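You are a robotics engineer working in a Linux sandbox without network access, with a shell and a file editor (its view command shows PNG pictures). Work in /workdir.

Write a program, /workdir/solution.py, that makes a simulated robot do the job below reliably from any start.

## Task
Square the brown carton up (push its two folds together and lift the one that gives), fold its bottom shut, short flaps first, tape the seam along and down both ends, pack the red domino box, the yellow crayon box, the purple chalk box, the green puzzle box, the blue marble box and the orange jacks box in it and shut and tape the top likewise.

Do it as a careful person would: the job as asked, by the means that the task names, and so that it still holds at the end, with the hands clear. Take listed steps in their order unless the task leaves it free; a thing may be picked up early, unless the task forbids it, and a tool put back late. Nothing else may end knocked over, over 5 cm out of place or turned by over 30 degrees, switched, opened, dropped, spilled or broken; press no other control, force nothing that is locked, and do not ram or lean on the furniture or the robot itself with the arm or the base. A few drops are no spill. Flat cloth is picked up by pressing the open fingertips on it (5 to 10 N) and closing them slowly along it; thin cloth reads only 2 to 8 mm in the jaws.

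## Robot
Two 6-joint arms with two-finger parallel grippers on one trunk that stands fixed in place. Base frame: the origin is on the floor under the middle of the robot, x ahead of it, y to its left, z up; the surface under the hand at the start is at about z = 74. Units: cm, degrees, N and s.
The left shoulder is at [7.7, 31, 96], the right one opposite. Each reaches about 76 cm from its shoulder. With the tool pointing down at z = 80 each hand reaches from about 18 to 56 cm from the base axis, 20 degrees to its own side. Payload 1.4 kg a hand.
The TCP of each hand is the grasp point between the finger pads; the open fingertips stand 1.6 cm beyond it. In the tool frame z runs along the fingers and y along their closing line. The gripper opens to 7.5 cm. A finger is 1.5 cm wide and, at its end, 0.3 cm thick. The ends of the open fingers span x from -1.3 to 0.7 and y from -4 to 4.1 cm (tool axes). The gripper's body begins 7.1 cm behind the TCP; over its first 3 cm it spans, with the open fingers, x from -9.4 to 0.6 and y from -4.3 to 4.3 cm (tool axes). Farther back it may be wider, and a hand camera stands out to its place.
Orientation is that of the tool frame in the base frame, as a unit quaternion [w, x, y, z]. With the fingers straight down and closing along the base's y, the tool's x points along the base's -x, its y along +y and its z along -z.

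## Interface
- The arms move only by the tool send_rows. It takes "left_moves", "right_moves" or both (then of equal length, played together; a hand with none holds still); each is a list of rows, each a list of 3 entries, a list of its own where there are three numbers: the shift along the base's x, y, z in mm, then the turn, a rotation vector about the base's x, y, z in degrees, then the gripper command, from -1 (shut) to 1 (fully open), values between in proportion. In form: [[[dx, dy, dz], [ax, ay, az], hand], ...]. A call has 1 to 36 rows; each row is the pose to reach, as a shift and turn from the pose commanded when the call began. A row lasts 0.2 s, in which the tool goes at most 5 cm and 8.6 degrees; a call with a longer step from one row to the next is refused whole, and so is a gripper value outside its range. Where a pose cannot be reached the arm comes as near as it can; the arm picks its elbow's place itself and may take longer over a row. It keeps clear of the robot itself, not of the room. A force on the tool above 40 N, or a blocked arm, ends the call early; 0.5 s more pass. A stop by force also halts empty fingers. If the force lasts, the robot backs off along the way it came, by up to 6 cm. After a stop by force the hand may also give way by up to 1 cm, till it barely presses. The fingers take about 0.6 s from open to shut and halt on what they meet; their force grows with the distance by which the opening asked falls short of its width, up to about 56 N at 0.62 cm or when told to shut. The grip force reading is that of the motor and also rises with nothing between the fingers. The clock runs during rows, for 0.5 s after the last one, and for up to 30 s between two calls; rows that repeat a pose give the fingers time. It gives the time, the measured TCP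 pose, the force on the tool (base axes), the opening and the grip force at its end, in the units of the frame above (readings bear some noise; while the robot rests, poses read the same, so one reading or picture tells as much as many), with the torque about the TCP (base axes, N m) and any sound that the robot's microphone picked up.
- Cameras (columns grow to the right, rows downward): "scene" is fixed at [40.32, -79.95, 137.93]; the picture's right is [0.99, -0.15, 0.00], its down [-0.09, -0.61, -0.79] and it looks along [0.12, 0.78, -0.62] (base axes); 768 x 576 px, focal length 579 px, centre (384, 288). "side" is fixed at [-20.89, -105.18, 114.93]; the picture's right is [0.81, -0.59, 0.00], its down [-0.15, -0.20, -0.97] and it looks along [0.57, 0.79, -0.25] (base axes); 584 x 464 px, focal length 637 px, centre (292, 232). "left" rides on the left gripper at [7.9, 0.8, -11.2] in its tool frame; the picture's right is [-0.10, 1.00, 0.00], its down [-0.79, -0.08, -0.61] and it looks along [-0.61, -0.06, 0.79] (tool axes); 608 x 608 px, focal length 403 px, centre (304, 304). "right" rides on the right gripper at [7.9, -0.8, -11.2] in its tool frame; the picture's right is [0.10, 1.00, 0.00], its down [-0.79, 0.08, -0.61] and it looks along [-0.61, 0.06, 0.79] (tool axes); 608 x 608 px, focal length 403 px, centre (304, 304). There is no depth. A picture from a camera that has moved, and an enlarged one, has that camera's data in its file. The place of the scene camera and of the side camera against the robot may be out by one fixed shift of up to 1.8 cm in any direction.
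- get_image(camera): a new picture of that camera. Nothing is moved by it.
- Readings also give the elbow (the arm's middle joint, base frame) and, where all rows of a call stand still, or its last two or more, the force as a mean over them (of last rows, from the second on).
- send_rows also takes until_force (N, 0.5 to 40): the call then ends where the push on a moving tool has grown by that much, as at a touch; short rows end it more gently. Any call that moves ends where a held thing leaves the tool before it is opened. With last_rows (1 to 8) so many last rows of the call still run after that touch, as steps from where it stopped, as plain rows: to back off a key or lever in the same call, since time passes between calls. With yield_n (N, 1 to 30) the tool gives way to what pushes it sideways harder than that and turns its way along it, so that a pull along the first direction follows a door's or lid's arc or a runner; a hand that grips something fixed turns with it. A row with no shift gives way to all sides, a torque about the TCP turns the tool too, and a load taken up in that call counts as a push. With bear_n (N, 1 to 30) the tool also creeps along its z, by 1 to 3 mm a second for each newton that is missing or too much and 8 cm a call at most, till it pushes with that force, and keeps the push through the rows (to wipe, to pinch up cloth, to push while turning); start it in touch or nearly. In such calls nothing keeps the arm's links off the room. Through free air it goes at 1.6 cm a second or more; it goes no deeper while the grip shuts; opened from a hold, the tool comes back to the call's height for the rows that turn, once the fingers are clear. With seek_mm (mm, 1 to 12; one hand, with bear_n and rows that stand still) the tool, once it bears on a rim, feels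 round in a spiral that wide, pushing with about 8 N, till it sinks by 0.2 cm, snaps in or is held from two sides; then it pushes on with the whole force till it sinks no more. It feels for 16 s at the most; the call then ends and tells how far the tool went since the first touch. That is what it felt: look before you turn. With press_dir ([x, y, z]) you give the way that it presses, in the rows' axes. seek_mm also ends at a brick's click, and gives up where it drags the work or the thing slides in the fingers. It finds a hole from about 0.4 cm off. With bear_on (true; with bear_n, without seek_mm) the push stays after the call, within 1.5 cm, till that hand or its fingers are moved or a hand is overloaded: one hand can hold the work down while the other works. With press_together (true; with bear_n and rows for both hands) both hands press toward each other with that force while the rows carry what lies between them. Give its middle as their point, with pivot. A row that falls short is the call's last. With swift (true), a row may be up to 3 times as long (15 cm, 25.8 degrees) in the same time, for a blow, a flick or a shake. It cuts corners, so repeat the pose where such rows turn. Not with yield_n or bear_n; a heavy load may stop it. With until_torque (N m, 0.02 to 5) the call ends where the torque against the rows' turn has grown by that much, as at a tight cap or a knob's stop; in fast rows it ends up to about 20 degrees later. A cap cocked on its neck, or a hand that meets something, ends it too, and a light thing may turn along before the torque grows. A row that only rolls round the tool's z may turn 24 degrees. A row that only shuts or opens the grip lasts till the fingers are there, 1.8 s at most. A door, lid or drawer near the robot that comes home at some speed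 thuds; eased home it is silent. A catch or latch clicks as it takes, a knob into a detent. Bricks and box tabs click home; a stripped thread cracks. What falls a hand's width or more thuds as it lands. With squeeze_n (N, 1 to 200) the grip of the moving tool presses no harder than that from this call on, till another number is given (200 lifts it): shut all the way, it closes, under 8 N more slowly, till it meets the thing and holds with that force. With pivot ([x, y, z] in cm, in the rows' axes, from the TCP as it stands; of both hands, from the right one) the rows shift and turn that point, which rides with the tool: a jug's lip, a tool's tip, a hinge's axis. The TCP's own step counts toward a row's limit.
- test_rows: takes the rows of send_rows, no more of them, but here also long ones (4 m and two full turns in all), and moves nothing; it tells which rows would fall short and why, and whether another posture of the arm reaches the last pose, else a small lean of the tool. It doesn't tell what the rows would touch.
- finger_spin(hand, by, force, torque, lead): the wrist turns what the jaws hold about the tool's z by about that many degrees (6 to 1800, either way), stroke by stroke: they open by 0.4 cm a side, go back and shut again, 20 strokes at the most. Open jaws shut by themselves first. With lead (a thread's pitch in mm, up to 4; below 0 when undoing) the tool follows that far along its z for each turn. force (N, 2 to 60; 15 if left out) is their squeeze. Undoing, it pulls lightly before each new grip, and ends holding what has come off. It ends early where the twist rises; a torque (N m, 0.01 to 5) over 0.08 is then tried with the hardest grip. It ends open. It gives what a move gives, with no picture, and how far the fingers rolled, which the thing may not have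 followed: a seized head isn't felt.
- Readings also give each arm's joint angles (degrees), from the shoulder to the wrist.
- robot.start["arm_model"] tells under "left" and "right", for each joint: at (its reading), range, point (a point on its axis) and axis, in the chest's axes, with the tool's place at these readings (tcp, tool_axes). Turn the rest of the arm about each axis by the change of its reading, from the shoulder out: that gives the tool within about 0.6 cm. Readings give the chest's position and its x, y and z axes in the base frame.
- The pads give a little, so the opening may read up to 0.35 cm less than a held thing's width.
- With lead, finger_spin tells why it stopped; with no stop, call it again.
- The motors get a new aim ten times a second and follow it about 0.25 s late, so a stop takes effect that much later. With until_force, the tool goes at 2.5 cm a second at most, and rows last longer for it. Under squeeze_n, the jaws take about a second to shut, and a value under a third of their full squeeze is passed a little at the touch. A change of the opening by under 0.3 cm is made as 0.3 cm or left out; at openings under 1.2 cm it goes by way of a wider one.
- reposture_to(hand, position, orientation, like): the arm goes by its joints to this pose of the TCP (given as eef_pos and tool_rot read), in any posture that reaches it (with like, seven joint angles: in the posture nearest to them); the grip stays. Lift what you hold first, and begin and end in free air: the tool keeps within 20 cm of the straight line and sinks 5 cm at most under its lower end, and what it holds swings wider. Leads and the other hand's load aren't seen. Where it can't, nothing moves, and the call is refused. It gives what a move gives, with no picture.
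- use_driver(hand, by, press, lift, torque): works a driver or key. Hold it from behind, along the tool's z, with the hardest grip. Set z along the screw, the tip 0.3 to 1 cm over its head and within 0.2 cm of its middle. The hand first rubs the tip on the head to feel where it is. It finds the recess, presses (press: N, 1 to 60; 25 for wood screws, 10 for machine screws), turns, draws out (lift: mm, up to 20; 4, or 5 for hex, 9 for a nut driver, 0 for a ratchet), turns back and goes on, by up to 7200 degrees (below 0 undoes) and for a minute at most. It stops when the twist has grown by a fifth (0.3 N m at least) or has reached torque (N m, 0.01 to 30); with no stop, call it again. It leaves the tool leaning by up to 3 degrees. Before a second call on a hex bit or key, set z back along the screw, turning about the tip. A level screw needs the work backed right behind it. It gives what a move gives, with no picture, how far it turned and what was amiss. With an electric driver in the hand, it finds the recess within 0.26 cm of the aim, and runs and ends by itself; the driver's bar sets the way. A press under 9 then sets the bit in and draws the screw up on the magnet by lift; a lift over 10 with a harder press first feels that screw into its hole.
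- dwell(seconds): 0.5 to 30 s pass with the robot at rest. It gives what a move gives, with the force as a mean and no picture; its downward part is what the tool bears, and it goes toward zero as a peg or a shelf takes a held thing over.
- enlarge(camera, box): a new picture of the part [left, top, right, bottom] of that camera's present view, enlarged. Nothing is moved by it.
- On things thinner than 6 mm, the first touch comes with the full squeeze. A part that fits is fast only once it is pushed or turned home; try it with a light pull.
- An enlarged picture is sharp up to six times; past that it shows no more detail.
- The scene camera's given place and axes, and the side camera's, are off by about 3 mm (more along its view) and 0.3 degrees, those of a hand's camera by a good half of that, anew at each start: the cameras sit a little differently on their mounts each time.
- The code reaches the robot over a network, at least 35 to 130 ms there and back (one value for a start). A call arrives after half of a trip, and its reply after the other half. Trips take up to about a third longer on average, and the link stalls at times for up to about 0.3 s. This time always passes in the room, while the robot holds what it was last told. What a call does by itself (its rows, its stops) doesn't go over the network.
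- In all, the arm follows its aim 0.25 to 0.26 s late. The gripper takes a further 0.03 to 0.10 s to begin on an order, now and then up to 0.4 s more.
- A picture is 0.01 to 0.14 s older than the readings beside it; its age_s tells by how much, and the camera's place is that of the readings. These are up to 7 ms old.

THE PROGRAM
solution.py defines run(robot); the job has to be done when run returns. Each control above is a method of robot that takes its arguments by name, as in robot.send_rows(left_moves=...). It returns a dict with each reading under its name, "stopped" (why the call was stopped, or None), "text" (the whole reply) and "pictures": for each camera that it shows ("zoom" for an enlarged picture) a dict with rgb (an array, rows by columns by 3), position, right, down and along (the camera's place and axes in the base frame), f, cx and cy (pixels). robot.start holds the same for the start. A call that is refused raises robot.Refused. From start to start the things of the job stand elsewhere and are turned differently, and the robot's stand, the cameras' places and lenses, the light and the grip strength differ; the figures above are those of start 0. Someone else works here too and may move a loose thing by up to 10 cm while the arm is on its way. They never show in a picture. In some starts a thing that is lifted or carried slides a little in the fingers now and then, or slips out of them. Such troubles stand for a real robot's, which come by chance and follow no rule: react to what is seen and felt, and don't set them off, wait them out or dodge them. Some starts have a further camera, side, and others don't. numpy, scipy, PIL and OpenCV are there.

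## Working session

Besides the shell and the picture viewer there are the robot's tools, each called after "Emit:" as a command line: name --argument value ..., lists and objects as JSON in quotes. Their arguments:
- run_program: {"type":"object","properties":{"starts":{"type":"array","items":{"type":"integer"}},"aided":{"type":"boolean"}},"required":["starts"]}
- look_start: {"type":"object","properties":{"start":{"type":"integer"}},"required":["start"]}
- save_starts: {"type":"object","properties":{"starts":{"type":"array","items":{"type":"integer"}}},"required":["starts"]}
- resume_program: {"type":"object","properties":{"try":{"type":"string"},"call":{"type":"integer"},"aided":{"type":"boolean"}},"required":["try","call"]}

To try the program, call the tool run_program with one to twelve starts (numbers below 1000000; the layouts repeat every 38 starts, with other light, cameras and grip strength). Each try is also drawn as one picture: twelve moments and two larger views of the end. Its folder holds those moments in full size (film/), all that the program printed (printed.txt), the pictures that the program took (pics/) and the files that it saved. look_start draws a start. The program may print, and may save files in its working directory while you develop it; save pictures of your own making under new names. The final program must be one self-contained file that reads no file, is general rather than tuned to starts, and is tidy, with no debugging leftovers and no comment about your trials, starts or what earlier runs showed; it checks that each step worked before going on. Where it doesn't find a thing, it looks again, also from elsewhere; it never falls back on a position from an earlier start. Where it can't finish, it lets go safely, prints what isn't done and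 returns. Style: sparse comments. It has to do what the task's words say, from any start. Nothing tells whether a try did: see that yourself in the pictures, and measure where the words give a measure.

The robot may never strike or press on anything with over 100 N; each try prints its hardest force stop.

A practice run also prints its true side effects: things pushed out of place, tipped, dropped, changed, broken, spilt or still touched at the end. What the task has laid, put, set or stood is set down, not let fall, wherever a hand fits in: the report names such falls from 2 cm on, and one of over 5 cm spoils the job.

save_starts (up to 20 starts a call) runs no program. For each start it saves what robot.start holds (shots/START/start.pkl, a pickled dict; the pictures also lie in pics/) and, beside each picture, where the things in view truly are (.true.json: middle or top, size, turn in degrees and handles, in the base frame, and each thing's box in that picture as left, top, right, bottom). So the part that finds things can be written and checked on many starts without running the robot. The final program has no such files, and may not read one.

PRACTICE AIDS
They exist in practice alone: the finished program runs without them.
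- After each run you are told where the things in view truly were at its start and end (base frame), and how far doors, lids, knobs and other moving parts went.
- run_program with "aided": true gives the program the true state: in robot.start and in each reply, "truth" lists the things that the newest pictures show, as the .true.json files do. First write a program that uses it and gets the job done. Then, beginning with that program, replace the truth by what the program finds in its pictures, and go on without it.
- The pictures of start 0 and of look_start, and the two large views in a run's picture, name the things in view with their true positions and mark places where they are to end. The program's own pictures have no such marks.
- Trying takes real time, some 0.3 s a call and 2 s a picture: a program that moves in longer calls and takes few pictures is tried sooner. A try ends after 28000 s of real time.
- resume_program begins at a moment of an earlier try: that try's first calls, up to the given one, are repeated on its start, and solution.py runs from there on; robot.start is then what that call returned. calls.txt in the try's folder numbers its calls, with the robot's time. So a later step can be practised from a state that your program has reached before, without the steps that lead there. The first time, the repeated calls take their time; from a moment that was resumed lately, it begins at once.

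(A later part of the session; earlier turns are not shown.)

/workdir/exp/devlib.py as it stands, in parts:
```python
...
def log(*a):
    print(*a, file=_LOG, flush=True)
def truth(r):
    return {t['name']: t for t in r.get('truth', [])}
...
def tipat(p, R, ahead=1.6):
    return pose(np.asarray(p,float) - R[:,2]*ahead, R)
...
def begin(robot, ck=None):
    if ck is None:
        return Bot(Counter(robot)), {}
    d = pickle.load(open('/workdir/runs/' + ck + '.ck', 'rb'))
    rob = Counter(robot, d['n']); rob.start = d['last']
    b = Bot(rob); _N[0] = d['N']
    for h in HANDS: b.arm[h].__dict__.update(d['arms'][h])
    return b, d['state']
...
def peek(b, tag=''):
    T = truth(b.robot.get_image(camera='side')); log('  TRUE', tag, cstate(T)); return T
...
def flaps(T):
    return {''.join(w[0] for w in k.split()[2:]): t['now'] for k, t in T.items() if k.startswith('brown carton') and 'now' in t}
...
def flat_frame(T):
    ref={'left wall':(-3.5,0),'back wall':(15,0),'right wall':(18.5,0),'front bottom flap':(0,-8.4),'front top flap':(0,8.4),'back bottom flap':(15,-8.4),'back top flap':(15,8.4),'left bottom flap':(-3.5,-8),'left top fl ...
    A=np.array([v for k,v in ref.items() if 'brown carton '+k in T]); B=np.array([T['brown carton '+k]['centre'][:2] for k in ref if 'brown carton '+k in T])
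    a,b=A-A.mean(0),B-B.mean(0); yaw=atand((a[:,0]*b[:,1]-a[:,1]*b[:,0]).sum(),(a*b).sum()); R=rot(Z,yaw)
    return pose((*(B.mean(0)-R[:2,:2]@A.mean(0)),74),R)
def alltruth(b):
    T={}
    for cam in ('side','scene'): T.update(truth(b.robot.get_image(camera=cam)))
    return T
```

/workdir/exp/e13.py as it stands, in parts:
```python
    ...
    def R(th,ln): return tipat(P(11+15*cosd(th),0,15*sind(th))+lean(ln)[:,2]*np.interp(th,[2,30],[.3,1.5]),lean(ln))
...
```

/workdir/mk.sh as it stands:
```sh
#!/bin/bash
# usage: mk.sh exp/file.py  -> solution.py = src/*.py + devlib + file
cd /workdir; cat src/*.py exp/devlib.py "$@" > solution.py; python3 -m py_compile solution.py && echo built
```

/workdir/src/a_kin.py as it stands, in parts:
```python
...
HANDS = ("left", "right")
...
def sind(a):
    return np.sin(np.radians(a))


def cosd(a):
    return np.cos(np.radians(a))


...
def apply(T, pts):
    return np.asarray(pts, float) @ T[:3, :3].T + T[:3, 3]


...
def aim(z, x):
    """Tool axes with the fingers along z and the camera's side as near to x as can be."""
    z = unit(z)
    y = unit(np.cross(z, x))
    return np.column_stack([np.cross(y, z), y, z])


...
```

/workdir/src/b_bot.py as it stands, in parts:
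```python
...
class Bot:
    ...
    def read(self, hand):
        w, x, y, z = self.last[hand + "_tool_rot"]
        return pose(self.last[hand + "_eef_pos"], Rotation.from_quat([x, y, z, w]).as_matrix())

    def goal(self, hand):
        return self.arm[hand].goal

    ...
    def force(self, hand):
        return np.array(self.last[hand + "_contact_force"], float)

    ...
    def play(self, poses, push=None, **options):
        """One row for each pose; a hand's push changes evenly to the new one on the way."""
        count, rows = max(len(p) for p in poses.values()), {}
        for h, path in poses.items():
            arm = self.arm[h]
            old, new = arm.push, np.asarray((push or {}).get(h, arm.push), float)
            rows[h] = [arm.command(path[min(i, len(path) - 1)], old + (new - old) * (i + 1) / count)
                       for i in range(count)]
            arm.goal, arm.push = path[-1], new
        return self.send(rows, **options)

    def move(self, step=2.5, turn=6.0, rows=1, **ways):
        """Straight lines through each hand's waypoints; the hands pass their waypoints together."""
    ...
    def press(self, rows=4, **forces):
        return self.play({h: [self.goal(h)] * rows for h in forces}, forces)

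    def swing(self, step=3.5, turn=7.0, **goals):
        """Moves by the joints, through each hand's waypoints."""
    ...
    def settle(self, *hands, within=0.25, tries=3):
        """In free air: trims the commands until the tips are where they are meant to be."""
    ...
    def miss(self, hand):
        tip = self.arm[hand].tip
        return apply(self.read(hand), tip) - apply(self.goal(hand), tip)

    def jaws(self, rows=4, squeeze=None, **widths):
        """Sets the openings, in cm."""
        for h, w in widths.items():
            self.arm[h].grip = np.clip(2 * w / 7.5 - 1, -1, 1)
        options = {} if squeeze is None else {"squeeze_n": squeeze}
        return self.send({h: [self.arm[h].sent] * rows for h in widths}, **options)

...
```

Emit:
run_program --starts '[8,22,34]' --aided true

```text
start 8: the program ran to its end; ended at 69 s after 48 calls; force stops 0; side effects: none; picture: runs/021_start8/film.png
truly, at the start (base frame, cm): brown carton middle [43.2, -19.4, 74.2], turned -92.0 degrees; red domino box middle [41.5, 15.8, 75.7], turned -13.0 degrees; brown carton inside top [39.2, -19.3, 81.8], turned -92.0 degrees; yellow crayon box middle [42.1, 4.5, 75.1], turned 111.0 degrees; purple chalk box middle [69.0, 16.5, 75.3], turned -173.0 degrees; green puzzle box middle [57.2, 28.9, 75.8], turned 40.0 degrees; blue marble box middle [37.2, 27.4, 75.8], turned -57.0 degrees; orange jacks box middle [59.5, 2.6, 75.5], turned -144.0 degrees; brown carton left bottom flap middle [35.3, -15.7, 74.8], turned to 0.0 degrees (shut 90.0, open 0.0); brown carton front bottom flap middle [34.8, -19.1, 74.2], turned to 0.0 degrees (shut 90.0, open 0.0); brown carton left wall middle [43.3, -15.9, 74.8], turned to 2.0 degrees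 (shut 90.0, open 0.0); brown carton back bottom flap middle [34.3, -34.1, 75.1], turned to 0.0 degrees (shut 90.0, open 0.0); brown carton back wall middle [42.7, -34.4, 75.1], turned to 178.0 degrees (shut 90.0, open 0.0); brown carton left top flap middle [51.3, -16.2, 74.8], turned to 0.0 degrees (shut 90.0, open 0.0); brown carton front top flap middle [51.6, -19.7, 74.2], turned to 0.0 degrees (shut 90.0, open 0.0); brown carton right bottom flap middle [34.6, -37.7, 74.4], turned to -0.0 degrees (shut 90.0, open 0.0)
truly, at the end (base frame, cm): red domino box middle [41.5, 15.8, 75.7], turned -13.0 degrees; brown carton inside top [42.5, -20.2, 81.8], turned -71.0 degrees; yellow crayon box middle [42.1, 4.5, 75.1], turned 111.0 degrees; purple chalk box middle [69.0, 16.5, 75.3], turned -173.0 degrees; green puzzle box middle [57.2, 28.9, 75.8], turned 40.0 degrees; blue marble box middle [37.2, 27.4, 75.8], turned -57.0 degrees; orange jacks box middle [59.5, 2.6, 75.5], turned -144.0 degrees; brown carton left wall middle [45.1, -15.6, 74.8], turned to 2.0 degrees (shut 90.0, open 0.0); brown carton right bottom flap middle [44.7, -39.0, 74.5], turned to 0.6 degrees (shut 90.0, open 0.0); brown carton back bottom flap middle [43.1, -35.8, 75.2], turned to -1.2 degrees (shut 90.0, open 0.0); brown carton left bottom flap middle [37.5, -18.2, 74.9], turned to -0.6 degrees (shut 90.0, open 0.0); brown carton left top flap middle [52.6, -13.0, 74.8], turned to 0.2 degrees (shut 90.0, open 0.0); brown carton front bottom flap middle [38.3, -21.6, 74.2], turned to 1.0 degrees (shut 90.0, open 0.0); brown carton front top flap middle [54.1, -16.2, 74.2], turned to 0.2 degrees (shut 90.0, open 0.0); brown carton right wall middle [52.2, -36.4, 74.4], turned to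 2.0 degrees (shut 90.0, open 0.0); brown carton back wall middle [51.1, -33.1, 75.1], turned to 178.0 degrees (shut 90.0, open 0.0)
truly, parts that move: brown carton left bottom flap turns from 90 (shut) to 0 (open) degrees: 0 at the start, -0.6 to 0 on the way, -0.6 at the end; brown carton front bottom flap turns from 90 (shut) to 0 (open) degrees: 0 at the start, 0 to 1 on the way, 1 at the end; brown carton left wall turns from 90 (shut) to 0 (open) degrees: 2 at the start, 2 to 2.1 on the way, 2 at the end; brown carton back bottom flap turns from 90 (shut) to 0 (open) degrees: 0 at the start, -1.2 to 0 on the way, -1.2 at the end; brown carton back wall turns from 90 (shut) to 0 (open) degrees: 178 at the start, 177.9 to 178 on the way, 178 at the end; brown carton left top flap turns from 90 (shut) to 0 (open) degrees: 0 at the start, 0 to 0.2 on the way, 0.2 at the end; brown carton front top flap turns from 90 (shut) to 0 (open) degrees: 0 at the start, 0 to 0.2 on the way, 0.2 at the end; brown carton right bottom flap turns from 90 (shut) to 0 (open) degrees: -0 at the start, -0 to 0.6 on the way, 0.6 at the end

start 22: the program ran to its end; ended at 57 s after 46 calls; force stops 0; side effects: none; picture: runs/021_start22/film.png
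truly, at the start (base frame, cm): brown carton middle [44.2, -18.0, 74.2], turned -92.0 degrees; red domino box middle [42.9, 25.5, 75.7], turned 156.0 degrees; brown carton inside top [40.3, -17.9, 81.8], turned -92.0 degrees; yellow crayon box middle [49.2, 6.4, 75.1], turned -82.0 degrees; purple chalk box middle [65.9, 9.0, 75.3], turned 145.0 degrees; green puzzle box middle [38.2, 4.4, 75.8], turned 165.0 degrees; blue marble box middle [60.9, 23.8, 75.8], turned -178.0 degrees; orange jacks box middle [35.9, 14.1, 75.5], turned -81.0 degrees; brown carton front bottom flap middle [35.9, -17.8, 74.2], turned to 0.0 degrees (shut 90.0, open 0.0); brown carton left bottom flap middle [36.4, -14.3, 74.8], turned to 0.0 degrees (shut 90.0, open 0.0); brown carton back bottom flap middle [35.4, -32.7, 75.1], turned to 0.0 degrees (shut 90.0, open 0.0); brown carton left wall middle [44.3, -14.5, 74.8], turned to 2.0 degrees (shut 90.0, open 0.0); brown carton back wall middle [43.8, -33.0, 75.1], turned to 178.0 degrees (shut 90.0, open 0.0); brown carton right bottom flap middle [35.7, -36.3, 74.4], turned to -0.0 degrees (shut 90.0, open 0.0); brown carton right wall middle [43.7, -36.5, 74.4], turned to 2.0 degrees (shut 90.0, open 0.0); brown carton left top flap middle [52.3, -14.7, 74.8], turned to 0.0 degrees (shut 90.0, open 0.0)
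truly, at the end (base frame, cm): brown carton middle [42.4, -27.6, 74.2], turned -97.0 degrees; red domino box middle [42.9, 25.5, 75.7], turned 156.0 degrees; yellow crayon box middle [49.2, 6.4, 75.1], turned -82.0 degrees; purple chalk box middle [65.9, 9.0, 75.3], turned 145.0 degrees; green puzzle box middle [38.2, 4.4, 75.8], turned 165.0 degrees; blue marble box middle [60.9, 23.8, 75.8], turned -178.0 degrees; orange jacks box middle [35.9, 14.1, 75.5], turned -81.0 degrees; brown carton right wall middle [41.0, -38.5, 81.9], turned to 91.6 degrees (shut 90.0, open 0.0); brown carton left wall middle [43.8, -16.3, 81.9], turned to 91.6 degrees (shut 90.0, open 0.0); brown carton right top flap middle [49.0, -39.5, 81.9], turned to -0.0 degrees (shut 90.0, open 0.0); brown carton left bottom flap middle [35.9, -15.3, 81.9], turned to 0.0 degrees (shut 90.0, open 0.0); brown carton left top flap middle [51.7, -17.4, 81.9], turned to 1.2 degrees (shut 90.0, open 0.0); brown carton right bottom flap middle [33.1, -37.5, 81.9], turned to 0.0 degrees (shut 90.0, open 0.0); red tape gun middle [50.0, -53.9, 76.9], turned 4.0 degrees; brown carton back wall middle [42.4, -27.2, 89.5], turned to 88.4 degrees (shut 90.0, open 0.0); brown carton back top flap middle [50.8, -28.2, 89.6], turned to -0.5 degrees (shut 90.0, open 0.0)
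truly, parts that move: brown carton front bottom flap turns from 90 (shut) to 0 (open) degrees: 0 at the start, 0 to 0.6 on the way, 0.6 at the end; brown carton left bottom flap turns from 90 (shut) to 0 (open) degrees: 0 at the start, 0 to 0 on the way, 0 at the end; brown carton back bottom flap turns from 90 (shut) to 0 (open) degrees: 0 at the start, 0 to 0 on the way, 0 at the end; brown carton left wall turns from 90 (shut) to 0 (open) degrees: 2 at the start, 2 to 135 on the way, 91.6 at the end; brown carton back wall turns from 90 (shut) to 0 (open) degrees: 178 at the start, 45 to 178 on the way, 88.4 at the end; brown carton right bottom flap turns from 90 (shut) to 0 (open) degrees: -0 at the start, -0 to -0 on the way, 0 at the end; brown carton right wall turns from 90 (shut) to 0 (open) degrees: 2 at the start, 2 to 135 on the way, 91.6 at the end; brown carton left top flap turns from 90 (shut) to 0 (open) degrees: 0 at the start, 0 to 6.8 on the way, 1.2 at the end

start 34: the program ran to its end; ended at 62 s after 48 calls; force stops 0; side effects: post carton right top is still touched; picture: runs/021_start34/film.png
truly, at the start (base frame, cm): brown carton middle [43.6, -15.3, 74.2], turned -93.0 degrees; red domino box middle [33.1, 4.8, 75.7], turned -121.0 degrees; brown carton inside top [39.7, -15.1, 81.8], turned -93.0 degrees; yellow crayon box middle [59.0, 6.5, 75.1], turned 13.0 degrees; purple chalk box middle [47.9, 6.7, 75.3], turned -111.0 degrees; green puzzle box middle [39.4, 20.4, 75.8], turned 97.0 degrees; blue marble box middle [30.3, 19.4, 75.8], turned -144.0 degrees; orange jacks box middle [53.2, 23.8, 75.5], turned 31.0 degrees; brown carton left bottom flap middle [35.8, -11.4, 74.8], turned to 0.0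 degrees (shut 90.0, open 0.0); brown carton front bottom flap middle [35.2, -14.9, 74.2], turned to 0.0 degrees (shut 90.0, open 0.0); brown carton left wall middle [43.8, -11.8, 74.8], turned to 2.0 degrees (shut 90.0, open 0.0); brown carton back bottom flap middle [34.4, -29.8, 75.1], turned to 0.0 degrees (shut 90.0, open 0.0); brown carton left top flap middle [51.8, -12.3, 74.8], turned to 0.0 degrees (shut 90.0, open 0.0); brown carton back wall middle [42.8, -30.3, 75.1], turned to 178.0 degrees (shut 90.0, open 0.0); brown carton right bottom flap middle [34.6, -33.4, 74.4], turned to -0.0 degrees (shut 90.0, open 0.0); brown carton front top flap middle [52.0, -15.8, 74.2], turned to 0.0 degrees (shut 90.0, open 0.0)
truly, at the end (base frame, cm): brown carton middle [41.2, -21.6, 74.2], turned -91.0 degrees; red domino box middle [33.1, 4.8, 75.7], turned -121.0 degrees; yellow crayon box middle [59.0, 6.5, 75.1], turned 13.0 degrees; purple chalk box middle [47.9, 6.7, 75.3], turned -111.0 degrees; green puzzle box middle [39.4, 20.4, 75.8], turned 97.0 degrees; blue marble box middle [30.3, 19.4, 75.8], turned -144.0 degrees; orange jacks box middle [53.2, 23.8, 75.5], turned 31.0 degrees; brown carton right wall middle [41.0, -35.7, 81.2], turned to 67.8 degrees (shut 90.0, open 0.0); brown carton left wall middle [41.3, -13.3, 81.4], turned to 67.8 degrees (shut 90.0, open 0.0); brown carton right top flap middle [49.0, -35.7, 81.2], turned to 0.3 degrees (shut 90.0, open 0.0); brown carton left top flap middle [49.3, -13.5, 81.4], turned to 1.4 degrees (shut 90.0, open 0.0); brown carton right bottom flap middle [33.0, -35.6, 81.2], turned to -0.0 degrees (shut 90.0, open 0.0); brown carton left bottom flap middle [33.3, -13.2, 81.4], turned to 0.0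 degrees (shut 90.0, open 0.0); brown carton back wall middle [41.1, -27.3, 88.4], turned to 112.3 degrees (shut 90.0, open 0.0); brown carton front top flap middle [49.6, -21.7, 74.2], turned to 0.5 degrees (shut 90.0, open 0.0); brown carton back top flap middle [49.5, -27.4, 88.5], turned to -0.5 degrees (shut 90.0, open 0.0)
truly, parts that move: brown carton left bottom flap turns from 90 (shut) to 0 (open) degrees: 0 at the start, 0 to 0 on the way, 0 at the end; brown carton front bottom flap turns from 90 (shut) to 0 (open) degrees: 0 at the start, 0 to 0 on the way, 0 at the end; brown carton left wall turns from 90 (shut) to 0 (open) degrees: 2 at the start, 2 to 117.2 on the way, 67.8 at the end; brown carton back bottom flap turns from 90 (shut) to 0 (open) degrees: 0 at the start, 0 to 0 on the way, 0 at the end; brown carton left top flap turns from 90 (shut) to 0 (open) degrees: 0 at the start, 0 to 6.8 on the way, 1.4 at the end; brown carton back wall turns from 90 (shut) to 0 (open) degrees: 178 at the start, 62.8 to 178 on the way, 112.3 at the end; brown carton right bottom flap turns from 90 (shut) to 0 (open) degrees: -0 at the start, -0 to -0 on the way, -0 at the end; brown carton front top flap turns from 90 (shut) to 0 (open) degrees: 0 at the start, 0 to 0.5 on the way, 0.5 at the end
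```

```bash
cd /workdir && cut -c1-180 runs/021_start8/log.txt | head -40; for s in 22 34; do echo; grep -E 'TRUE|!!' runs/021_start$s/log.txt | cut -c1-150; done
```

```text
[12.0] down l [43.4 -6.3 75.8] e[-0.2  0.   0.5] r[0. 1. 1.] F[-2.  2.  8.] | r [ 42.  -46.3  75.5] e[-0.3  0.1 -0. ] r[-0.  0. -1.] F[ 0. -1.  6.] 
[16.2] hover l [43.4 -6.3 75.8] e[-0.2  0.   0.5] r[-0.  1.  0.] F[0. 3. 8.] | r [ 42.6 -46.6  76. ] e[ 0.3 -0.2  0.2] r[-0. -1. -0.] F[-4.  2.  1.] 
[17.7] touch l [43.4 -6.5 75.9] e[-0.2  0.9  0.5] r[1. 2. 1.] F[-6. 11.  9.] | r [ 42.2 -44.2  75.9] e[-0.2  0.7  0.1] r[ 1.  0. -0.] F[ 5. -2. -2.] 
  TRUE  [43.6, -18.0, 74.2] yaw -94.0 tilt 0 wall 2.0 
[20.1] press l [43.4 -7.  76.1] e[-0.2  0.3  0.8] r[1. 2. 1.] F[-5. 22.  7.] | r [ 41.9 -43.2  75.7] e[-0.4  1.7 -0.1] r[ 3.  1. -1.] F[  2. -16.  -2.] 
  TRUE  [43.7, -17.5, 74.3] yaw -95.0 tilt 0 wall 2.0 
[21.3] th8 l [43.4 -7.2 76.1] e[-0.2  0.1  0.8] r[0. 1. 1.] F[-4. 22.  7.] | r [ 42.8 -43.3  77.1] e[ 0.4  1.6 -0. ] r[ 3. -0. -1.] F[  1. -14.  -2.] 
  TRUE  [43.9, -17.6, 74.7] yaw -93.0 tilt 2 wall 2.0 
[22.4] th14 l [43.4 -7.2 76.1] e[-0.2  0.1  0.8] r[0. 1. 1.] F[-5. 23.  8.] | r [ 42.6 -43.2  78.3] e[ 0.2  1.5 -0. ] r[ 3. -0. -1.] F[ -0. -13.  -2.] 
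  TRUE  [43.9, -17.6, 75.1] yaw -94.0 tilt 4 wall 2.0 
[23.6] th20 l [43.4 -7.2 76.1] e[-0.2  0.1  0.7] r[0. 1. 1.] F[-4. 24.  7.] | r [ 42.8 -43.1  79.9] e[0.5 1.3 0.3] r[ 2. -1. -1.] F[  0. -12.  -0.] 
  TRUE  [44.0, -17.6, 75.5] yaw -93.0 tilt 6 wall 2.0 
[25.1] th30 l [43.4 -7.2 76.1] e[-0.2  0.1  0.8] r[0. 1. 1.] F[-4. 21.  8.] | r [ 42.9 -43.   81.9] e[0.5 0.4 0.3] r[ 0. -1.  0.] F[ 0. -8. -2.] 
  TRUE  [44.0, -17.5, 76.1] yaw -93.0 tilt 9 wall 2.0 
[27.1] th45 l [43.6 -8.1 76.1] e[-0.  -0.7  0.8] r[-1. -0.  0.] F[-6. 20.  7.] | r [ 43.4 -43.   85.4] e[ 0.9 -2.   0.7] r[-5. -2. -1.] F[ 1. -8. -0.] 
  TRUE  [44.3, -18.2, 77.2] yaw -93.0 tilt 15 wall 2.0 
[29.0] th60 l [43.6 -8.2 76.1] e[ 0.  -0.8  0.8] r[-1. -0.  0.] F[-5. 19.  5.] | r [ 43.2 -42.2  87.9] e[ 0.6 -4.3  0.8] r[-9. -2. -1.] F[ -0. -11.   0.] 
  TRUE  [44.3, -18.0, 77.9] yaw -93.0 tilt 19 wall 2.0 
[30.9] th75 l [43.6 -8.2 76.1] e[ 0.  -0.8  0.8] r[-1. -0.  0.] F[-5. 21.  6.] | r [ 43.8 -41.2  90. ] e[ 1.1 -6.8  1.5] r[-14.  -4.  -1.] F[ -1. -15.   3.] 
  TRUE  [44.4, -17.8, 78.6] yaw -92.0 tilt 23 wall 2.0 
[32.9] th90 l [43.6 -8.2 76.1] e[ 0.  -0.8  0.8] r[-1. -0.  0.] F[-6. 20.  6.] | r [ 45.4 -40.3  91.3] e[ 2.5 -9.9  2.2] r[-20.  -9.  -2.] F[  2. -20.   8.] 
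  TRUE  [45.0, -17.6, 79.0] yaw -89.0 tilt 25 wall 2.0 
CHECKPOINT sq call 31
  TRUE held 90 [45.2, -17.5, 79.0] yaw -88.0 tilt 25 wall 2.0 
  TRUE released [43.2, -22.0, 77.0] yaw -92.0 tilt 14 wall 2.0 
  !! STOP stopped in row 14 (right hand): the arm was blocked (hand on something outside); the commanded pose is now the measured one
  TRUE held 105 [47.2, -19.6, 80.3] yaw -67.0 tilt 34 wall 2.0 
  TRUE released [41.9, -18.7, 76.5] yaw -91.0 tilt 12 wall 2.0 
  !! STOP stopped in row 17 (right hand): the arm was blocked (hand on something outside); the commanded pose is now the measured one
  TRUE held 120 [46.2, -18.9, 74.2] yaw -71.0 tilt 0 wall 2.0 btf=-1.1
  TRUE released [46.2, -18.9, 74.2] yaw -71.0 tilt 0 wall 2.0 bbf=-1.2
  TRUE end [46.2, -18.9, 74.2] yaw -71.0 tilt 0 wall 2.0 bbf=-1.2

  TRUE  [44.4, -17.0, 74.2] yaw -92.0 tilt 0 wall 2.0 
  TRUE  [44.4, -16.6, 74.2] yaw -93.0 tilt 0 wall 2.1 
  TRUE  [44.4, -16.8, 74.2] yaw -93.0 tilt 0 wall 7.6 
  TRUE  [44.4, -16.9, 74.2] yaw -93.0 tilt 0 wall 13.0 
  TRUE  [44.5, -16.9, 74.2] yaw -93.0 tilt 0 wall 19.6 
  TRUE  [44.6, -17.2, 74.2] yaw -93.0 tilt 0 wall 27.4 
  TRUE  [44.8, -18.7, 74.2] yaw -92.0 tilt 0 wall 43.4 
  TRUE  [44.4, -20.3, 74.2] yaw -91.0 tilt 0 wall 62.2 
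  TRUE  [43.5, -23.3, 74.9] yaw -88.0 tilt 3 wall 98.2 
  TRUE  [43.4, -23.0, 75.1] yaw -91.0 tilt 3 wall 107.9 ltf=6.8
  TRUE held 90 [43.4, -23.3, 75.2] yaw -92.0 tilt 3 wall 110.0 ltf=6.8
  TRUE released [43.1, -23.8, 74.9] yaw -90.0 tilt 4 wall 63.9 ltf=1.4
  TRUE held 105 [43.8, -25.1, 76.3] yaw -94.0 tilt 8 wall 135.0 ltf=2.6
  TRUE released [42.8, -25.3, 74.2] yaw -93.0 tilt 0 wall 86.7 ltf=1.3
  TRUE held 120 [42.9, -24.2, 75.2] yaw -98.0 tilt 5 wall 135.0 ltf=2.4
  TRUE released [42.4, -27.6, 74.2] yaw -97.0 tilt 0 wall 91.7 ltf=1.2
  TRUE end [42.4, -27.6, 74.2] yaw -97.0 tilt 0 wall 91.6 ltf=1.2

  TRUE  [43.8, -13.7, 74.2] yaw -95.0 tilt 0 wall 2.0 
  TRUE  [42.4, -13.7, 74.2] yaw -91.0 tilt 0 wall 2.0 
  TRUE  [42.4, -13.9, 74.2] yaw -91.0 tilt 0 wall 8.6 
  TRUE  [42.4, -13.9, 74.2] yaw -91.0 tilt 0 wall 13.9 
  TRUE  [42.4, -13.9, 74.2] yaw -91.0 tilt 0 wall 20.3 
  TRUE  [42.5, -14.0, 74.2] yaw -91.0 tilt 0 wall 27.7 
  TRUE  [42.8, -15.6, 74.2] yaw -91.0 tilt 0 wall 43.7 
  TRUE  [42.8, -17.3, 74.2] yaw -91.0 tilt 0 wall 62.4 
  TRUE  [41.7, -21.0, 74.9] yaw -88.0 tilt 3 wall 100.4 ltf=1.7
  TRUE  [41.9, -21.1, 75.4] yaw -90.0 tilt 2 wall 111.1 ltf=6.8
  TRUE held 90 [41.6, -21.4, 75.1] yaw -91.0 tilt 5 wall 117.2 ltf=5.6
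  TRUE released [41.2, -21.4, 74.7] yaw -91.0 tilt 3 wall 71.0 ltf=1.3
  TRUE held 105 [42.4, -19.9, 76.0] yaw -91.0 tilt 7 wall 108.4 ltf=2.5
  TRUE released [41.1, -21.6, 74.2] yaw -90.0 tilt 0 wall 67.9 ltf=1.4
  TRUE held 120 [42.0, -19.5, 74.8] yaw -94.0 tilt 3 wall 110.0 ltf=1.4
  TRUE released [41.2, -21.6, 74.2] yaw -91.0 tilt 0 wall 68.0 ltf=1.4
  TRUE end [41.2, -21.6, 74.2] yaw -91.0 tilt 0 wall 67.8 ltf=1.4
```

```bash
cd /workdir && cut -c1-180 runs/021_start22/log.txt | grep -v TRUE | head -14; head -5 runs/021_start34/log.txt | cut -c1-180; cat runs/021_start22/calls.txt | head -3; ls runs/021_start22/film
```

```text
[9.6] down l [44.6 -5.  76.1] e[ 0.  -0.1  0.7] r[-1.  0.  0.] F[-3.  1.  8.] | r [ 43.5 -44.6  75.6] e[0.  0.4 0. ] r[ 1.  0. -0.] F[ 0. -0.  7.] 
[11.6] hover l [44.6 -5.  76.1] e[ 0.  -0.1  0.7] r[-1.  0.  0.] F[-2.  1.  8.] | r [ 43.4 -45.1  75.8] e[-0.1 -0.1 -0.1] r[-0.  0.  0.] F[ 6. -1. -3.] 
[12.9] touch l [44.4 -5.5 76.2] e[-0.2  0.5  0.8] r[0. 1. 1.] F[-7.  9.  8.] | r [ 43.3 -42.9  75.6] e[-0.2  0.6 -0.2] r[0. 0. 0.] F[ 5. -2. -2.] 
[15.2] press l [44.6 -6.1 76.4] e[-0.  -0.1  1. ] r[-0.  1.  0.] F[-4. 21.  7.] | r [ 42.8 -42.1  75.6] e[-0.7  1.4 -0.3] r[2. 1. 0.] F[  3. -17.  -2.] 
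[16.2] th8 l [44.8 -6.2 76.4] e[ 0.2 -0.3  1.1] r[-1.  0.  0.] F[-4. 19.  4.] | r [ 43.  -42.1  77. ] e[-0.5  1.4 -0.1] r[2. 1. 0.] F[ -1. -15.  -2.] 
[17.3] th14 l [44.8 -6.3 76.4] e[ 0.2 -0.4  1.1] r[-1. -0.  0.] F[-4. 19.  6.] | r [ 43.  -42.   78.4] e[-0.5  1.3  0. ] r[2. 1. 0.] F[ -1. -16.  -0.] 
[18.3] th20 l [44.8 -6.4 76.4] e[ 0.2 -0.4  1.1] r[-1. -0.  0.] F[-5. 20.  6.] | r [ 43.1 -41.6  80. ] e[-0.4  1.3  0.4] r[2. 1. 1.] F[ -0. -12.  -0.] 
[19.8] th30 l [44.9 -6.6 76.4] e[ 0.3 -0.7  1.1] r[-1. -0.  0.] F[-4. 16.  4.] | r [ 43.3 -41.2  81.8] e[-0.3  0.7  0.3] r[1. 1. 1.] F[ 0. -7. -1.] 
[21.6] th45 l [45.  -7.9 76.5] e[ 0.4 -2.   1.1] r[-3. -2. -0.] F[-4. 14.  2.] | r [ 43.8 -40.4  85.3] e[ 0.2 -0.8  0.6] r[-2. -0.  1.] F[-1. -6.  2.] 
[23.4] th60 l [44.4 -9.2 76.5] e[-0.2 -3.3  1.2] r[-5. -2. -1.] F[-3. 10.  1.] | r [ 43.9 -38.4  88.2] e[ 0.2 -1.9  1.1] r[-4. -2. -0.] F[-0. -6.  4.] 
[25.3] th75 l [ 42.9 -11.8  77.5] e[-1.7 -5.8  2.1] r[-9. -2. -4.] F[-5.  6.  1.] | r [ 43.9 -33.4  89.3] e[ 0.1 -0.5  0.7] r[-1. -1. -0.] F[-3. -2. -0.] 
[27.1] th90 l [ 43.5 -11.3  77.6] e[-1.1 -5.4  2.2] r[-9. -1. -3.] F[-5.  9.  0.] | r [ 43.2 -31.   89.1] e[-0.7 -1.9  0. ] r[-4.  1.  0.] F[ 4. -6.  1.] 
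CHECKPOINT sq call 29
[10.6] down l [44.  -2.  75.9] e[-0.3  0.3  0.6] r[-0.  1. -1.] F[-7.  4.  8.] | r [ 42.1 -42.4  75.1] e[-0.  -0.1 -0.4] r[-0. -0. -1.] F[-1.  0.  2.] 
[14.6] hover l [44.  -2.  75.9] e[-0.4  0.3  0.6] r[-1.  1. -1.] F[-7.  5.  8.] | r [ 42.  -42.4  75.2] e[-0.1 -0.1 -0.2] r[-0. -0.  0.] F[ 4. -1. -2.] 
[16.0] touch l [43.8 -2.4 76. ] e[-0.5  0.9  0.6] r[1. 2. 1.] F[-7.  9.  8.] | r [ 41.7 -40.2  75.2] e[-0.5  0.6 -0.2] r[0. 1. 0.] F[ 4. -1. -2.] 
  TRUE  [43.8, -13.7, 74.2] yaw -95.0 tilt 0 wall 2.0 
[18.4] press l [43.8 -3.1 76.2] e[-0.4  0.2  0.9] r[0. 2. 0.] F[-6. 22.  8.] | r [ 41.6 -39.5  75.2] e[-0.6  1.3 -0.2] r[ 2.  1. -1.] F[  5. -17.  -1.] 
1 1.8 s send_rows
2 4.4 s send_rows
3 5.6 s send_rows
00_0s.png
01_6s.png
02_11s.png
03_16s.png
04_22s.png
05_27s.png
06_27s.png
07_34s.png
08_41s.png
09_49s.png
10_57s.png
11_57s.png
```

View /workdir/runs/021_start22/film.png

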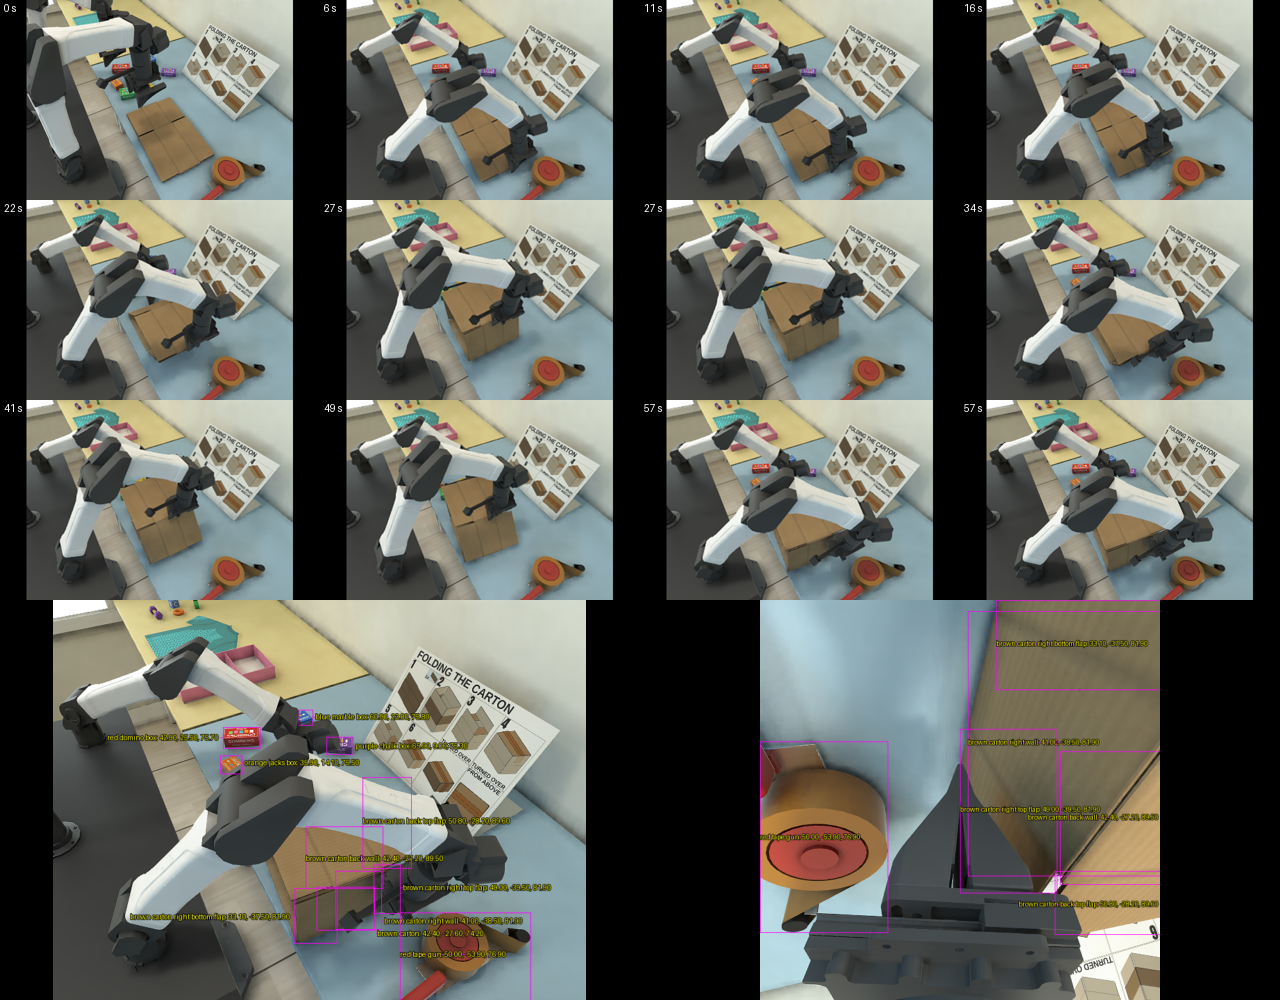

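```bash
cd /workdir && python3 - <<'EOF'
s=open('src/b_bot.py').read()
s=s.replace('''        count, rows = max(len(p) for p in poses.values()), {}
        for h, path in poses.items():''','''        poses = {**{h: [self.goal(h)] for h in push or {}}, **poses}
        count, rows = max(len(p) for p in poses.values()), {}
        for h, path in poses.items():''')
open('src/b_bot.py','w').write(s)
EOF
cat > exp/e14.py <<'EOF'
def run(robot):
    b,_=begin(robot); T=truth(robot.start); b.jaws(left=0,right=0); first=True
    for ll,rl in ((33,18),(33,30),(33,40),(15,30),(45,30),(24,24)):
        C=flat_frame(T); u,v=C[:3,0],C[:3,1]
        P=lambda a,bb,z: apply(C,(a,bb,z))
        lean=lambda d: aim(-Z*cosd(d)+u*sind(d), -v)
        L=lambda a,z: tipat(P(a,0,z),lean(ll)); R=lambda a,z: tipat(P(a,0,z),lean(rl))
        b.swing(left=L(-12,4),right=R(28.3,4))
        b.move(left=L(-12,1.2),right=R(28.3,1.2),step=1.5); b.settle(*HANDS)
        b.move(left=L(-12,0),right=R(28.3,0),push={'left':-3*Z,'right':-3*Z},rows=3)
        z0=b.miss('right')[2]; zl=b.miss('left')[2]
        b.move(right=R(28.3,z0+.3),push={'right':0*Z},rows=2); b.settle('right',within=.15)
        b.move(left=L(-11,zl),right=R(26,z0+.3),push={'left':-3*Z+4*u,'right':-4*u},rows=4)
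        b.press(left=-3*Z+9*u,right=-9*u)
        b.move(right=R(26,z0+2.8),step=.7); out=[]
        for f in (9,13,17,21,25,29):
            b.press(left=-3*Z+f*u,right=-f*u); T=peek(b); w=flaps(T); w=w.get('lw',w.get('rw')); out.append(w)
            if w>4: break
        log('RES',ll,rl,f'z {zl:.1f} {z0:.1f}',out,b.force('left'),b.force('right'),b.miss('left'),b.miss('right'))
        b.move(right=R(26,z0+.6),push={'left':-3*Z+6*u,'right':-6*u},rows=5); b.press(left=0*Z,right=0*Z)
        b.move(left=[L(-12.5,.7),L(-13,4)],right=[R(29,.8),R(29,4)]); T=alltruth(b)
        b.move(right=[R(10,4),R(10,0),R(10,4)]); T=alltruth(b)
EOF
./mk.sh exp/e14.py
```

```text
built
```

Emit:
run_program --starts '[8,22,27]' --aided true

```text
start 8: the program crashed; ended at 146 s after 133 calls; force stops 3, the hardest at 40 N; side effects: post carton back is still touched; picture: runs/022_start8/film.png
truly, at the start (base frame, cm): brown carton middle [43.2, -19.4, 74.2], turned -92.0 degrees; red domino box middle [41.5, 15.8, 75.7], turned -13.0 degrees; brown carton inside top [39.2, -19.3, 81.8], turned -92.0 degrees; yellow crayon box middle [42.1, 4.5, 75.1], turned 111.0 degrees; purple chalk box middle [69.0, 16.5, 75.3], turned -173.0 degrees; green puzzle box middle [57.2, 28.9, 75.8], turned 40.0 degrees; blue marble box middle [37.2, 27.4, 75.8], turned -57.0 degrees; orange jacks box middle [59.5, 2.6, 75.5], turned -144.0 degrees; brown carton left bottom flap middle [35.3, -15.7, 74.8], turned to 0.0 degrees (shut 90.0, open 0.0); brown carton front bottom flap middle [34.8, -19.1, 74.2], turned to 0.0 degrees (shut 90.0, open 0.0); brown carton left wall middle [43.3, -15.9, 74.8], turned to 2.0 degrees (shut 90.0, open 0.0); brown carton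 back bottom flap middle [34.3, -34.1, 75.1], turned to 0.0 degrees (shut 90.0, open 0.0); brown carton back wall middle [42.7, -34.4, 75.1], turned to 178.0 degrees (shut 90.0, open 0.0); brown carton left top flap middle [51.3, -16.2, 74.8], turned to 0.0 degrees (shut 90.0, open 0.0); brown carton front top flap middle [51.6, -19.7, 74.2], turned to 0.0 degrees (shut 90.0, open 0.0); brown carton right bottom flap middle [34.6, -37.7, 74.4], turned to -0.0 degrees (shut 90.0, open 0.0)
truly, at the end (base frame, cm): red domino box middle [41.5, 15.8, 75.7], turned -13.0 degrees; brown carton inside top [29.8, -42.3, 82.2], turned -58.0 degrees; yellow crayon box middle [42.1, 4.5, 75.1], turned 111.0 degrees; purple chalk box middle [69.0, 16.5, 75.3], turned -173.0 degrees; green puzzle box middle [57.2, 28.9, 75.8], turned 40.0 degrees; blue marble box middle [37.2, 27.4, 75.8], turned -57.0 degrees; orange jacks box middle [59.5, 2.6, 75.5], turned -144.0 degrees; brown carton back wall middle [41.0, -52.7, 74.9], turned to 178.0 degrees (shut 90.0, open 0.0); brown carton back top flap middle [48.1, -48.2, 75.0], turned to -0.1 degrees (shut 90.0, open 0.0); brown carton right bottom flap middle [36.1, -59.9, 74.2], turned to 0.1 degrees (shut 90.0, open 0.0); brown carton back bottom flap middle [33.9, -57.2, 74.9], turned to -0.0 degrees (shut 90.0, open 0.0); brown carton left top flap middle [37.9, -32.8, 75.3], turned to 0.2 degrees (shut 90.0, open 0.0); brown carton front top flap middle [40.1, -35.5, 74.6], turned to 0.0 degrees (shut 90.0, open 0.0); red tape gun middle [55.4, -64.0, 76.9], turned -3.0 degrees; brown carton left wall middle [31.2, -37.0, 75.3], turned to 2.0 degrees (shut 90.0, open 0.0); brown carton front bottom flap middle [25.9,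 -44.5, 74.6], turned to 0.3 degrees (shut 90.0, open 0.0)
truly, parts that move: brown carton left bottom flap turns from 90 (shut) to 0 (open) degrees: 0 at the start, -0.1 to 0 on the way, -0.1 at the end; brown carton front bottom flap turns from 90 (shut) to 0 (open) degrees: 0 at the start, 0 to 0.4 on the way, 0.3 at the end; brown carton left wall turns from 90 (shut) to 0 (open) degrees: 2 at the start, 2 to 15.2 on the way, 2 at the end; brown carton back bottom flap turns from 90 (shut) to 0 (open) degrees: 0 at the start, 0 to 0 on the way, -0 at the end; brown carton back wall turns from 90 (shut) to 0 (open) degrees: 178 at the start, 164.8 to 178 on the way, 178 at the end; brown carton left top flap turns from 90 (shut) to 0 (open) degrees: 0 at the start, 0 to 0.4 on the way, 0.2 at the end; brown carton front top flap turns from 90 (shut) to 0 (open) degrees: 0 at the start, 0 to 0.1 on the way, 0 at the end; brown carton right bottom flap turns from 90 (shut) to 0 (open) degrees: -0 at the start, -0 to 0.1 on the way, 0.1 at the end
Traceback (most recent call last):
  File "solution.py", line 419, in run
    if w>4: break
       ^^^
TypeError: '>' not supported between instances of 'NoneType' and 'int'

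start 22: the program ran to its end; ended at 184 s after 186 calls; force stops 0; side effects: none; picture: runs/022_start22/film.png
truly, at the start (base frame, cm): brown carton middle [44.2, -18.0, 74.2], turned -92.0 degrees; red domino box middle [42.9, 25.5, 75.7], turned 156.0 degrees; brown carton inside top [40.3, -17.9, 81.8], turned -92.0 degrees; yellow crayon box middle [49.2, 6.4, 75.1], turned -82.0 degrees; purple chalk box middle [65.9, 9.0, 75.3], turned 145.0 degrees; green puzzle box middle [38.2, 4.4, 75.8], turned 165.0 degrees; blue marble box middle [60.9, 23.8, 75.8], turned -178.0 degrees; orange jacks box middle [35.9, 14.1, 75.5], turned -81.0 degrees; brown carton front bottom flap middle [35.9, -17.8, 74.2], turned to 0.0 degrees (shut 90.0, open 0.0); brown carton left bottom flap middle [36.4, -14.3, 74.8], turned to 0.0 degrees (shut 90.0, open 0.0); brown carton back bottom flap middle [35.4, -32.7, 75.1], turned to 0.0 degrees (shut 90.0, open 0.0); brown carton left wall middle [44.3, -14.5, 74.8], turned to 2.0 degrees (shut 90.0, open 0.0); brown carton back wall middle [43.8, -33.0, 75.1], turned to 178.0 degrees (shut 90.0, open 0.0); brown carton right bottom flap middle [35.7, -36.3, 74.4], turned to -0.0 degrees (shut 90.0, open 0.0); brown carton right wall middle [43.7, -36.5, 74.4], turned to 2.0 degrees (shut 90.0, open 0.0); brown carton left top flap middle [52.3, -14.7, 74.8], turned to 0.0 degrees (shut 90.0, open 0.0)
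truly, at the end (base frame, cm): brown carton middle [33.7, -20.3, 74.2], turned -75.0 degrees; red domino box middle [42.9, 25.5, 75.7], turned 156.0 degrees; brown carton inside top [29.8, -21.4, 81.9], turned -75.0 degrees; yellow crayon box middle [49.2, 6.4, 75.1], turned -82.0 degrees; purple chalk box middle [65.9, 9.0, 75.3], turned 145.0 degrees; green puzzle box middle [38.2, 4.4, 75.8], turned 165.0 degrees; blue marble box middle [60.9, 23.8, 75.8], turned -178.0 degrees; orange jacks box middle [35.9, 14.1, 75.5], turned -81.0 degrees; brown carton back bottom flap middle [29.5, -37.0, 75.1], turned to 0.4 degrees (shut 90.0, open 0.0); brown carton right bottom flap middle [30.8, -40.3, 74.4], turned to 0.0 degrees (shut 90.0, open 0.0); brown carton back wall middle [37.6, -34.8, 75.1], turned to 178.0 degrees (shut 90.0, open 0.0); brown carton right wall middle [38.5, -38.2, 74.4], turned to 2.0 degrees (shut 90.0, open 0.0); brown carton right top flap middle [46.2, -36.1, 74.4], turned to 0.0 degrees (shut 90.0, open 0.0); brown carton back top flap middle [45.7, -32.6, 75.1], turned to 0.2 degrees (shut 90.0, open 0.0); brown carton front bottom flap middle [25.6, -22.5, 74.2], turned to -0.0 degrees (shut 90.0, open 0.0); brown carton left bottom flap middle [25.0, -19.0, 74.8], turned to 0.4 degrees (shut 90.0, open 0.0)
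truly, parts that move: brown carton front bottom flap turns from 90 (shut) to 0 (open) degrees: 0 at the start, 0 to 0.1 on the way, -0 at the end; brown carton left bottom flap turns from 90 (shut) to 0 (open) degrees: 0 at the start, 0 to 0.4 on the way, 0.4 at the end; brown carton back bottom flap turns from 90 (shut) to 0 (open) degrees: 0 at the start, 0 to 0.5 on the way, 0.4 at the end; brown carton left wall turns from 90 (shut) to 0 (open) degrees: 2 at the start, 2 to 13.9 on the way, 2 at the end; brown carton back wall turns from 90 (shut) to 0 (open) degrees: 178 at the start, 166.1 to 178 on the way, 178 at the end; brown carton right bottom flap turns from 90 (shut) to 0 (open) degrees: -0 at the start, -0.1 to -0 on the way, 0 at the end; brown carton right wall turns from 90 (shut) to 0 (open) degrees: 2 at the start, 2 to 13.9 on the way, 2 at the end; brown carton left top flap turns from 90 (shut) to 0 (open) degrees: 0 at the start, 0 to 0.4 on the way, 0.3 at the end

start 27: the program ran to its end; ended at 165 s after 171 calls; force stops 4, the hardest at 52 N; side effects: post carton is still touched; post carton back is still touched; picture: runs/022_start27/film.png
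truly, at the start (base frame, cm): brown carton middle [35.1, -14.1, 74.2], turned -93.0 degrees; red domino box middle [38.8, 30.7, 75.7], turned -163.0 degrees; brown carton inside top [31.2, -13.9, 81.8], turned -93.0 degrees; yellow crayon box middle [47.8, 8.9, 75.1], turned 102.0 degrees; purple chalk box middle [50.9, 19.6, 75.3], turned -179.0 degrees; green puzzle box middle [60.2, 2.2, 75.8], turned 2.0 degrees; blue marble box middle [34.5, 14.9, 75.8], turned 140.0 degrees; orange jacks box middle [62.1, 26.3, 75.5], turned -4.0 degrees; brown carton left bottom flap middle [27.3, -10.1, 74.8], turned to 0.0 degrees (shut 90.0, open 0.0); brown carton left wall middle [35.3, -10.6, 74.8], turned to 2.0 degrees (shut 90.0, open 0.0); brown carton front bottom flap middle [26.8, -13.6, 74.2], turned to 0.0 degrees (shut 90.0, open 0.0); brown carton left top flap middle [43.3, -11.0, 74.8], turned to 0.0 degrees (shut 90.0, open 0.0); brown carton front top flap middle [43.5, -14.6, 74.2], turned to 0.0 degrees (shut 90.0, open 0.0); brown carton back bottom flap middle [25.9, -28.6, 75.1], turned to 0.0 degrees (shut 90.0, open 0.0); brown carton back wall middle [34.3, -29.1, 75.1], turned to 178.0 degrees (shut 90.0, open 0.0); brown carton back top flap middle [42.6, -29.5, 75.1], turned to 0.0 degrees (shut 90.0, open 0.0)
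truly, at the end (base frame, cm): red domino box middle [38.8, 30.7, 75.7], turned -163.0 degrees; yellow crayon box middle [47.8, 8.9, 75.1], turned 102.0 degrees; purple chalk box middle [50.9, 19.6, 75.3], turned -179.0 degrees; green puzzle box middle [60.2, 2.2, 75.8], turned 2.0 degrees; blue marble box middle [34.5, 14.9, 75.8], turned 140.0 degrees; orange jacks box middle [62.1, 26.3, 75.5], turned -4.0 degrees; brown carton right wall middle [27.7, -26.0, 74.2], turned to 2.0 degrees (shut 90.0, open 0.0); brown carton back wall middle [25.2, -23.6, 74.9], turned to 178.0 degrees (shut 90.0, open 0.0); brown carton right top flap middle [33.2, -20.2, 74.2], turned to 0.1 degrees (shut 90.0, open 0.0); brown carton back top flap middle [31.0, -17.5, 74.9], turned to 0.1 degrees (shut 90.0, open 0.0); brown carton right bottom flap middle [22.2, -31.8, 74.2], turned to 0.1 degrees (shut 90.0, open 0.0); brown carton back bottom flap middle [19.4, -29.6, 74.9], turned to 0.3 degrees (shut 90.0, open 0.0); brown carton left wall middle [11.8, -10.8, 75.3], turned to 2.0 degrees (shut 90.0, open 0.0); brown carton front top flap middle [20.1, -7.2, 74.6], turned to 0.0 degrees (shut 90.0, open 0.0); brown carton left top flap middle [17.3, -5.0, 75.3], turned to 0.3 degrees (shut 90.0, open 0.0); red tape gun middle [41.6, -56.9, 76.9], turned -1.0 degrees
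truly, parts that move: brown carton left bottom flap turns from 90 (shut) to 0 (open) degrees: 0 at the start, 0 to 0.1 on the way, 0.1 at the end; brown carton left wall turns from 90 (shut) to 0 (open) degrees: 2 at the start, 2 to 13.4 on the way, 2 at the end; brown carton front bottom flap turns from 90 (shut) to 0 (open) degrees: 0 at the start, 0 to 0.1 on the way, 0.1 at the end; brown carton left top flap turns from 90 (shut) to 0 (open) degrees: 0 at the start, 0 to 0.4 on the way, 0.3 at the end; brown carton front top flap turns from 90 (shut) to 0 (open) degrees: 0 at the start, 0 to 0.1 on the way, 0 at the end; brown carton back bottom flap turns from 90 (shut) to 0 (open) degrees: 0 at the start, 0 to 0.3 on the way, 0.3 at the end; brown carton back wall turns from 90 (shut) to 0 (open) degrees: 178 at the start, 166.6 to 178 on the way, 178 at the end; brown carton back top flap turns from 90 (shut) to 0 (open) degrees: 0 at the start, 0 to 0.1 on the way, 0.1 at the end
```

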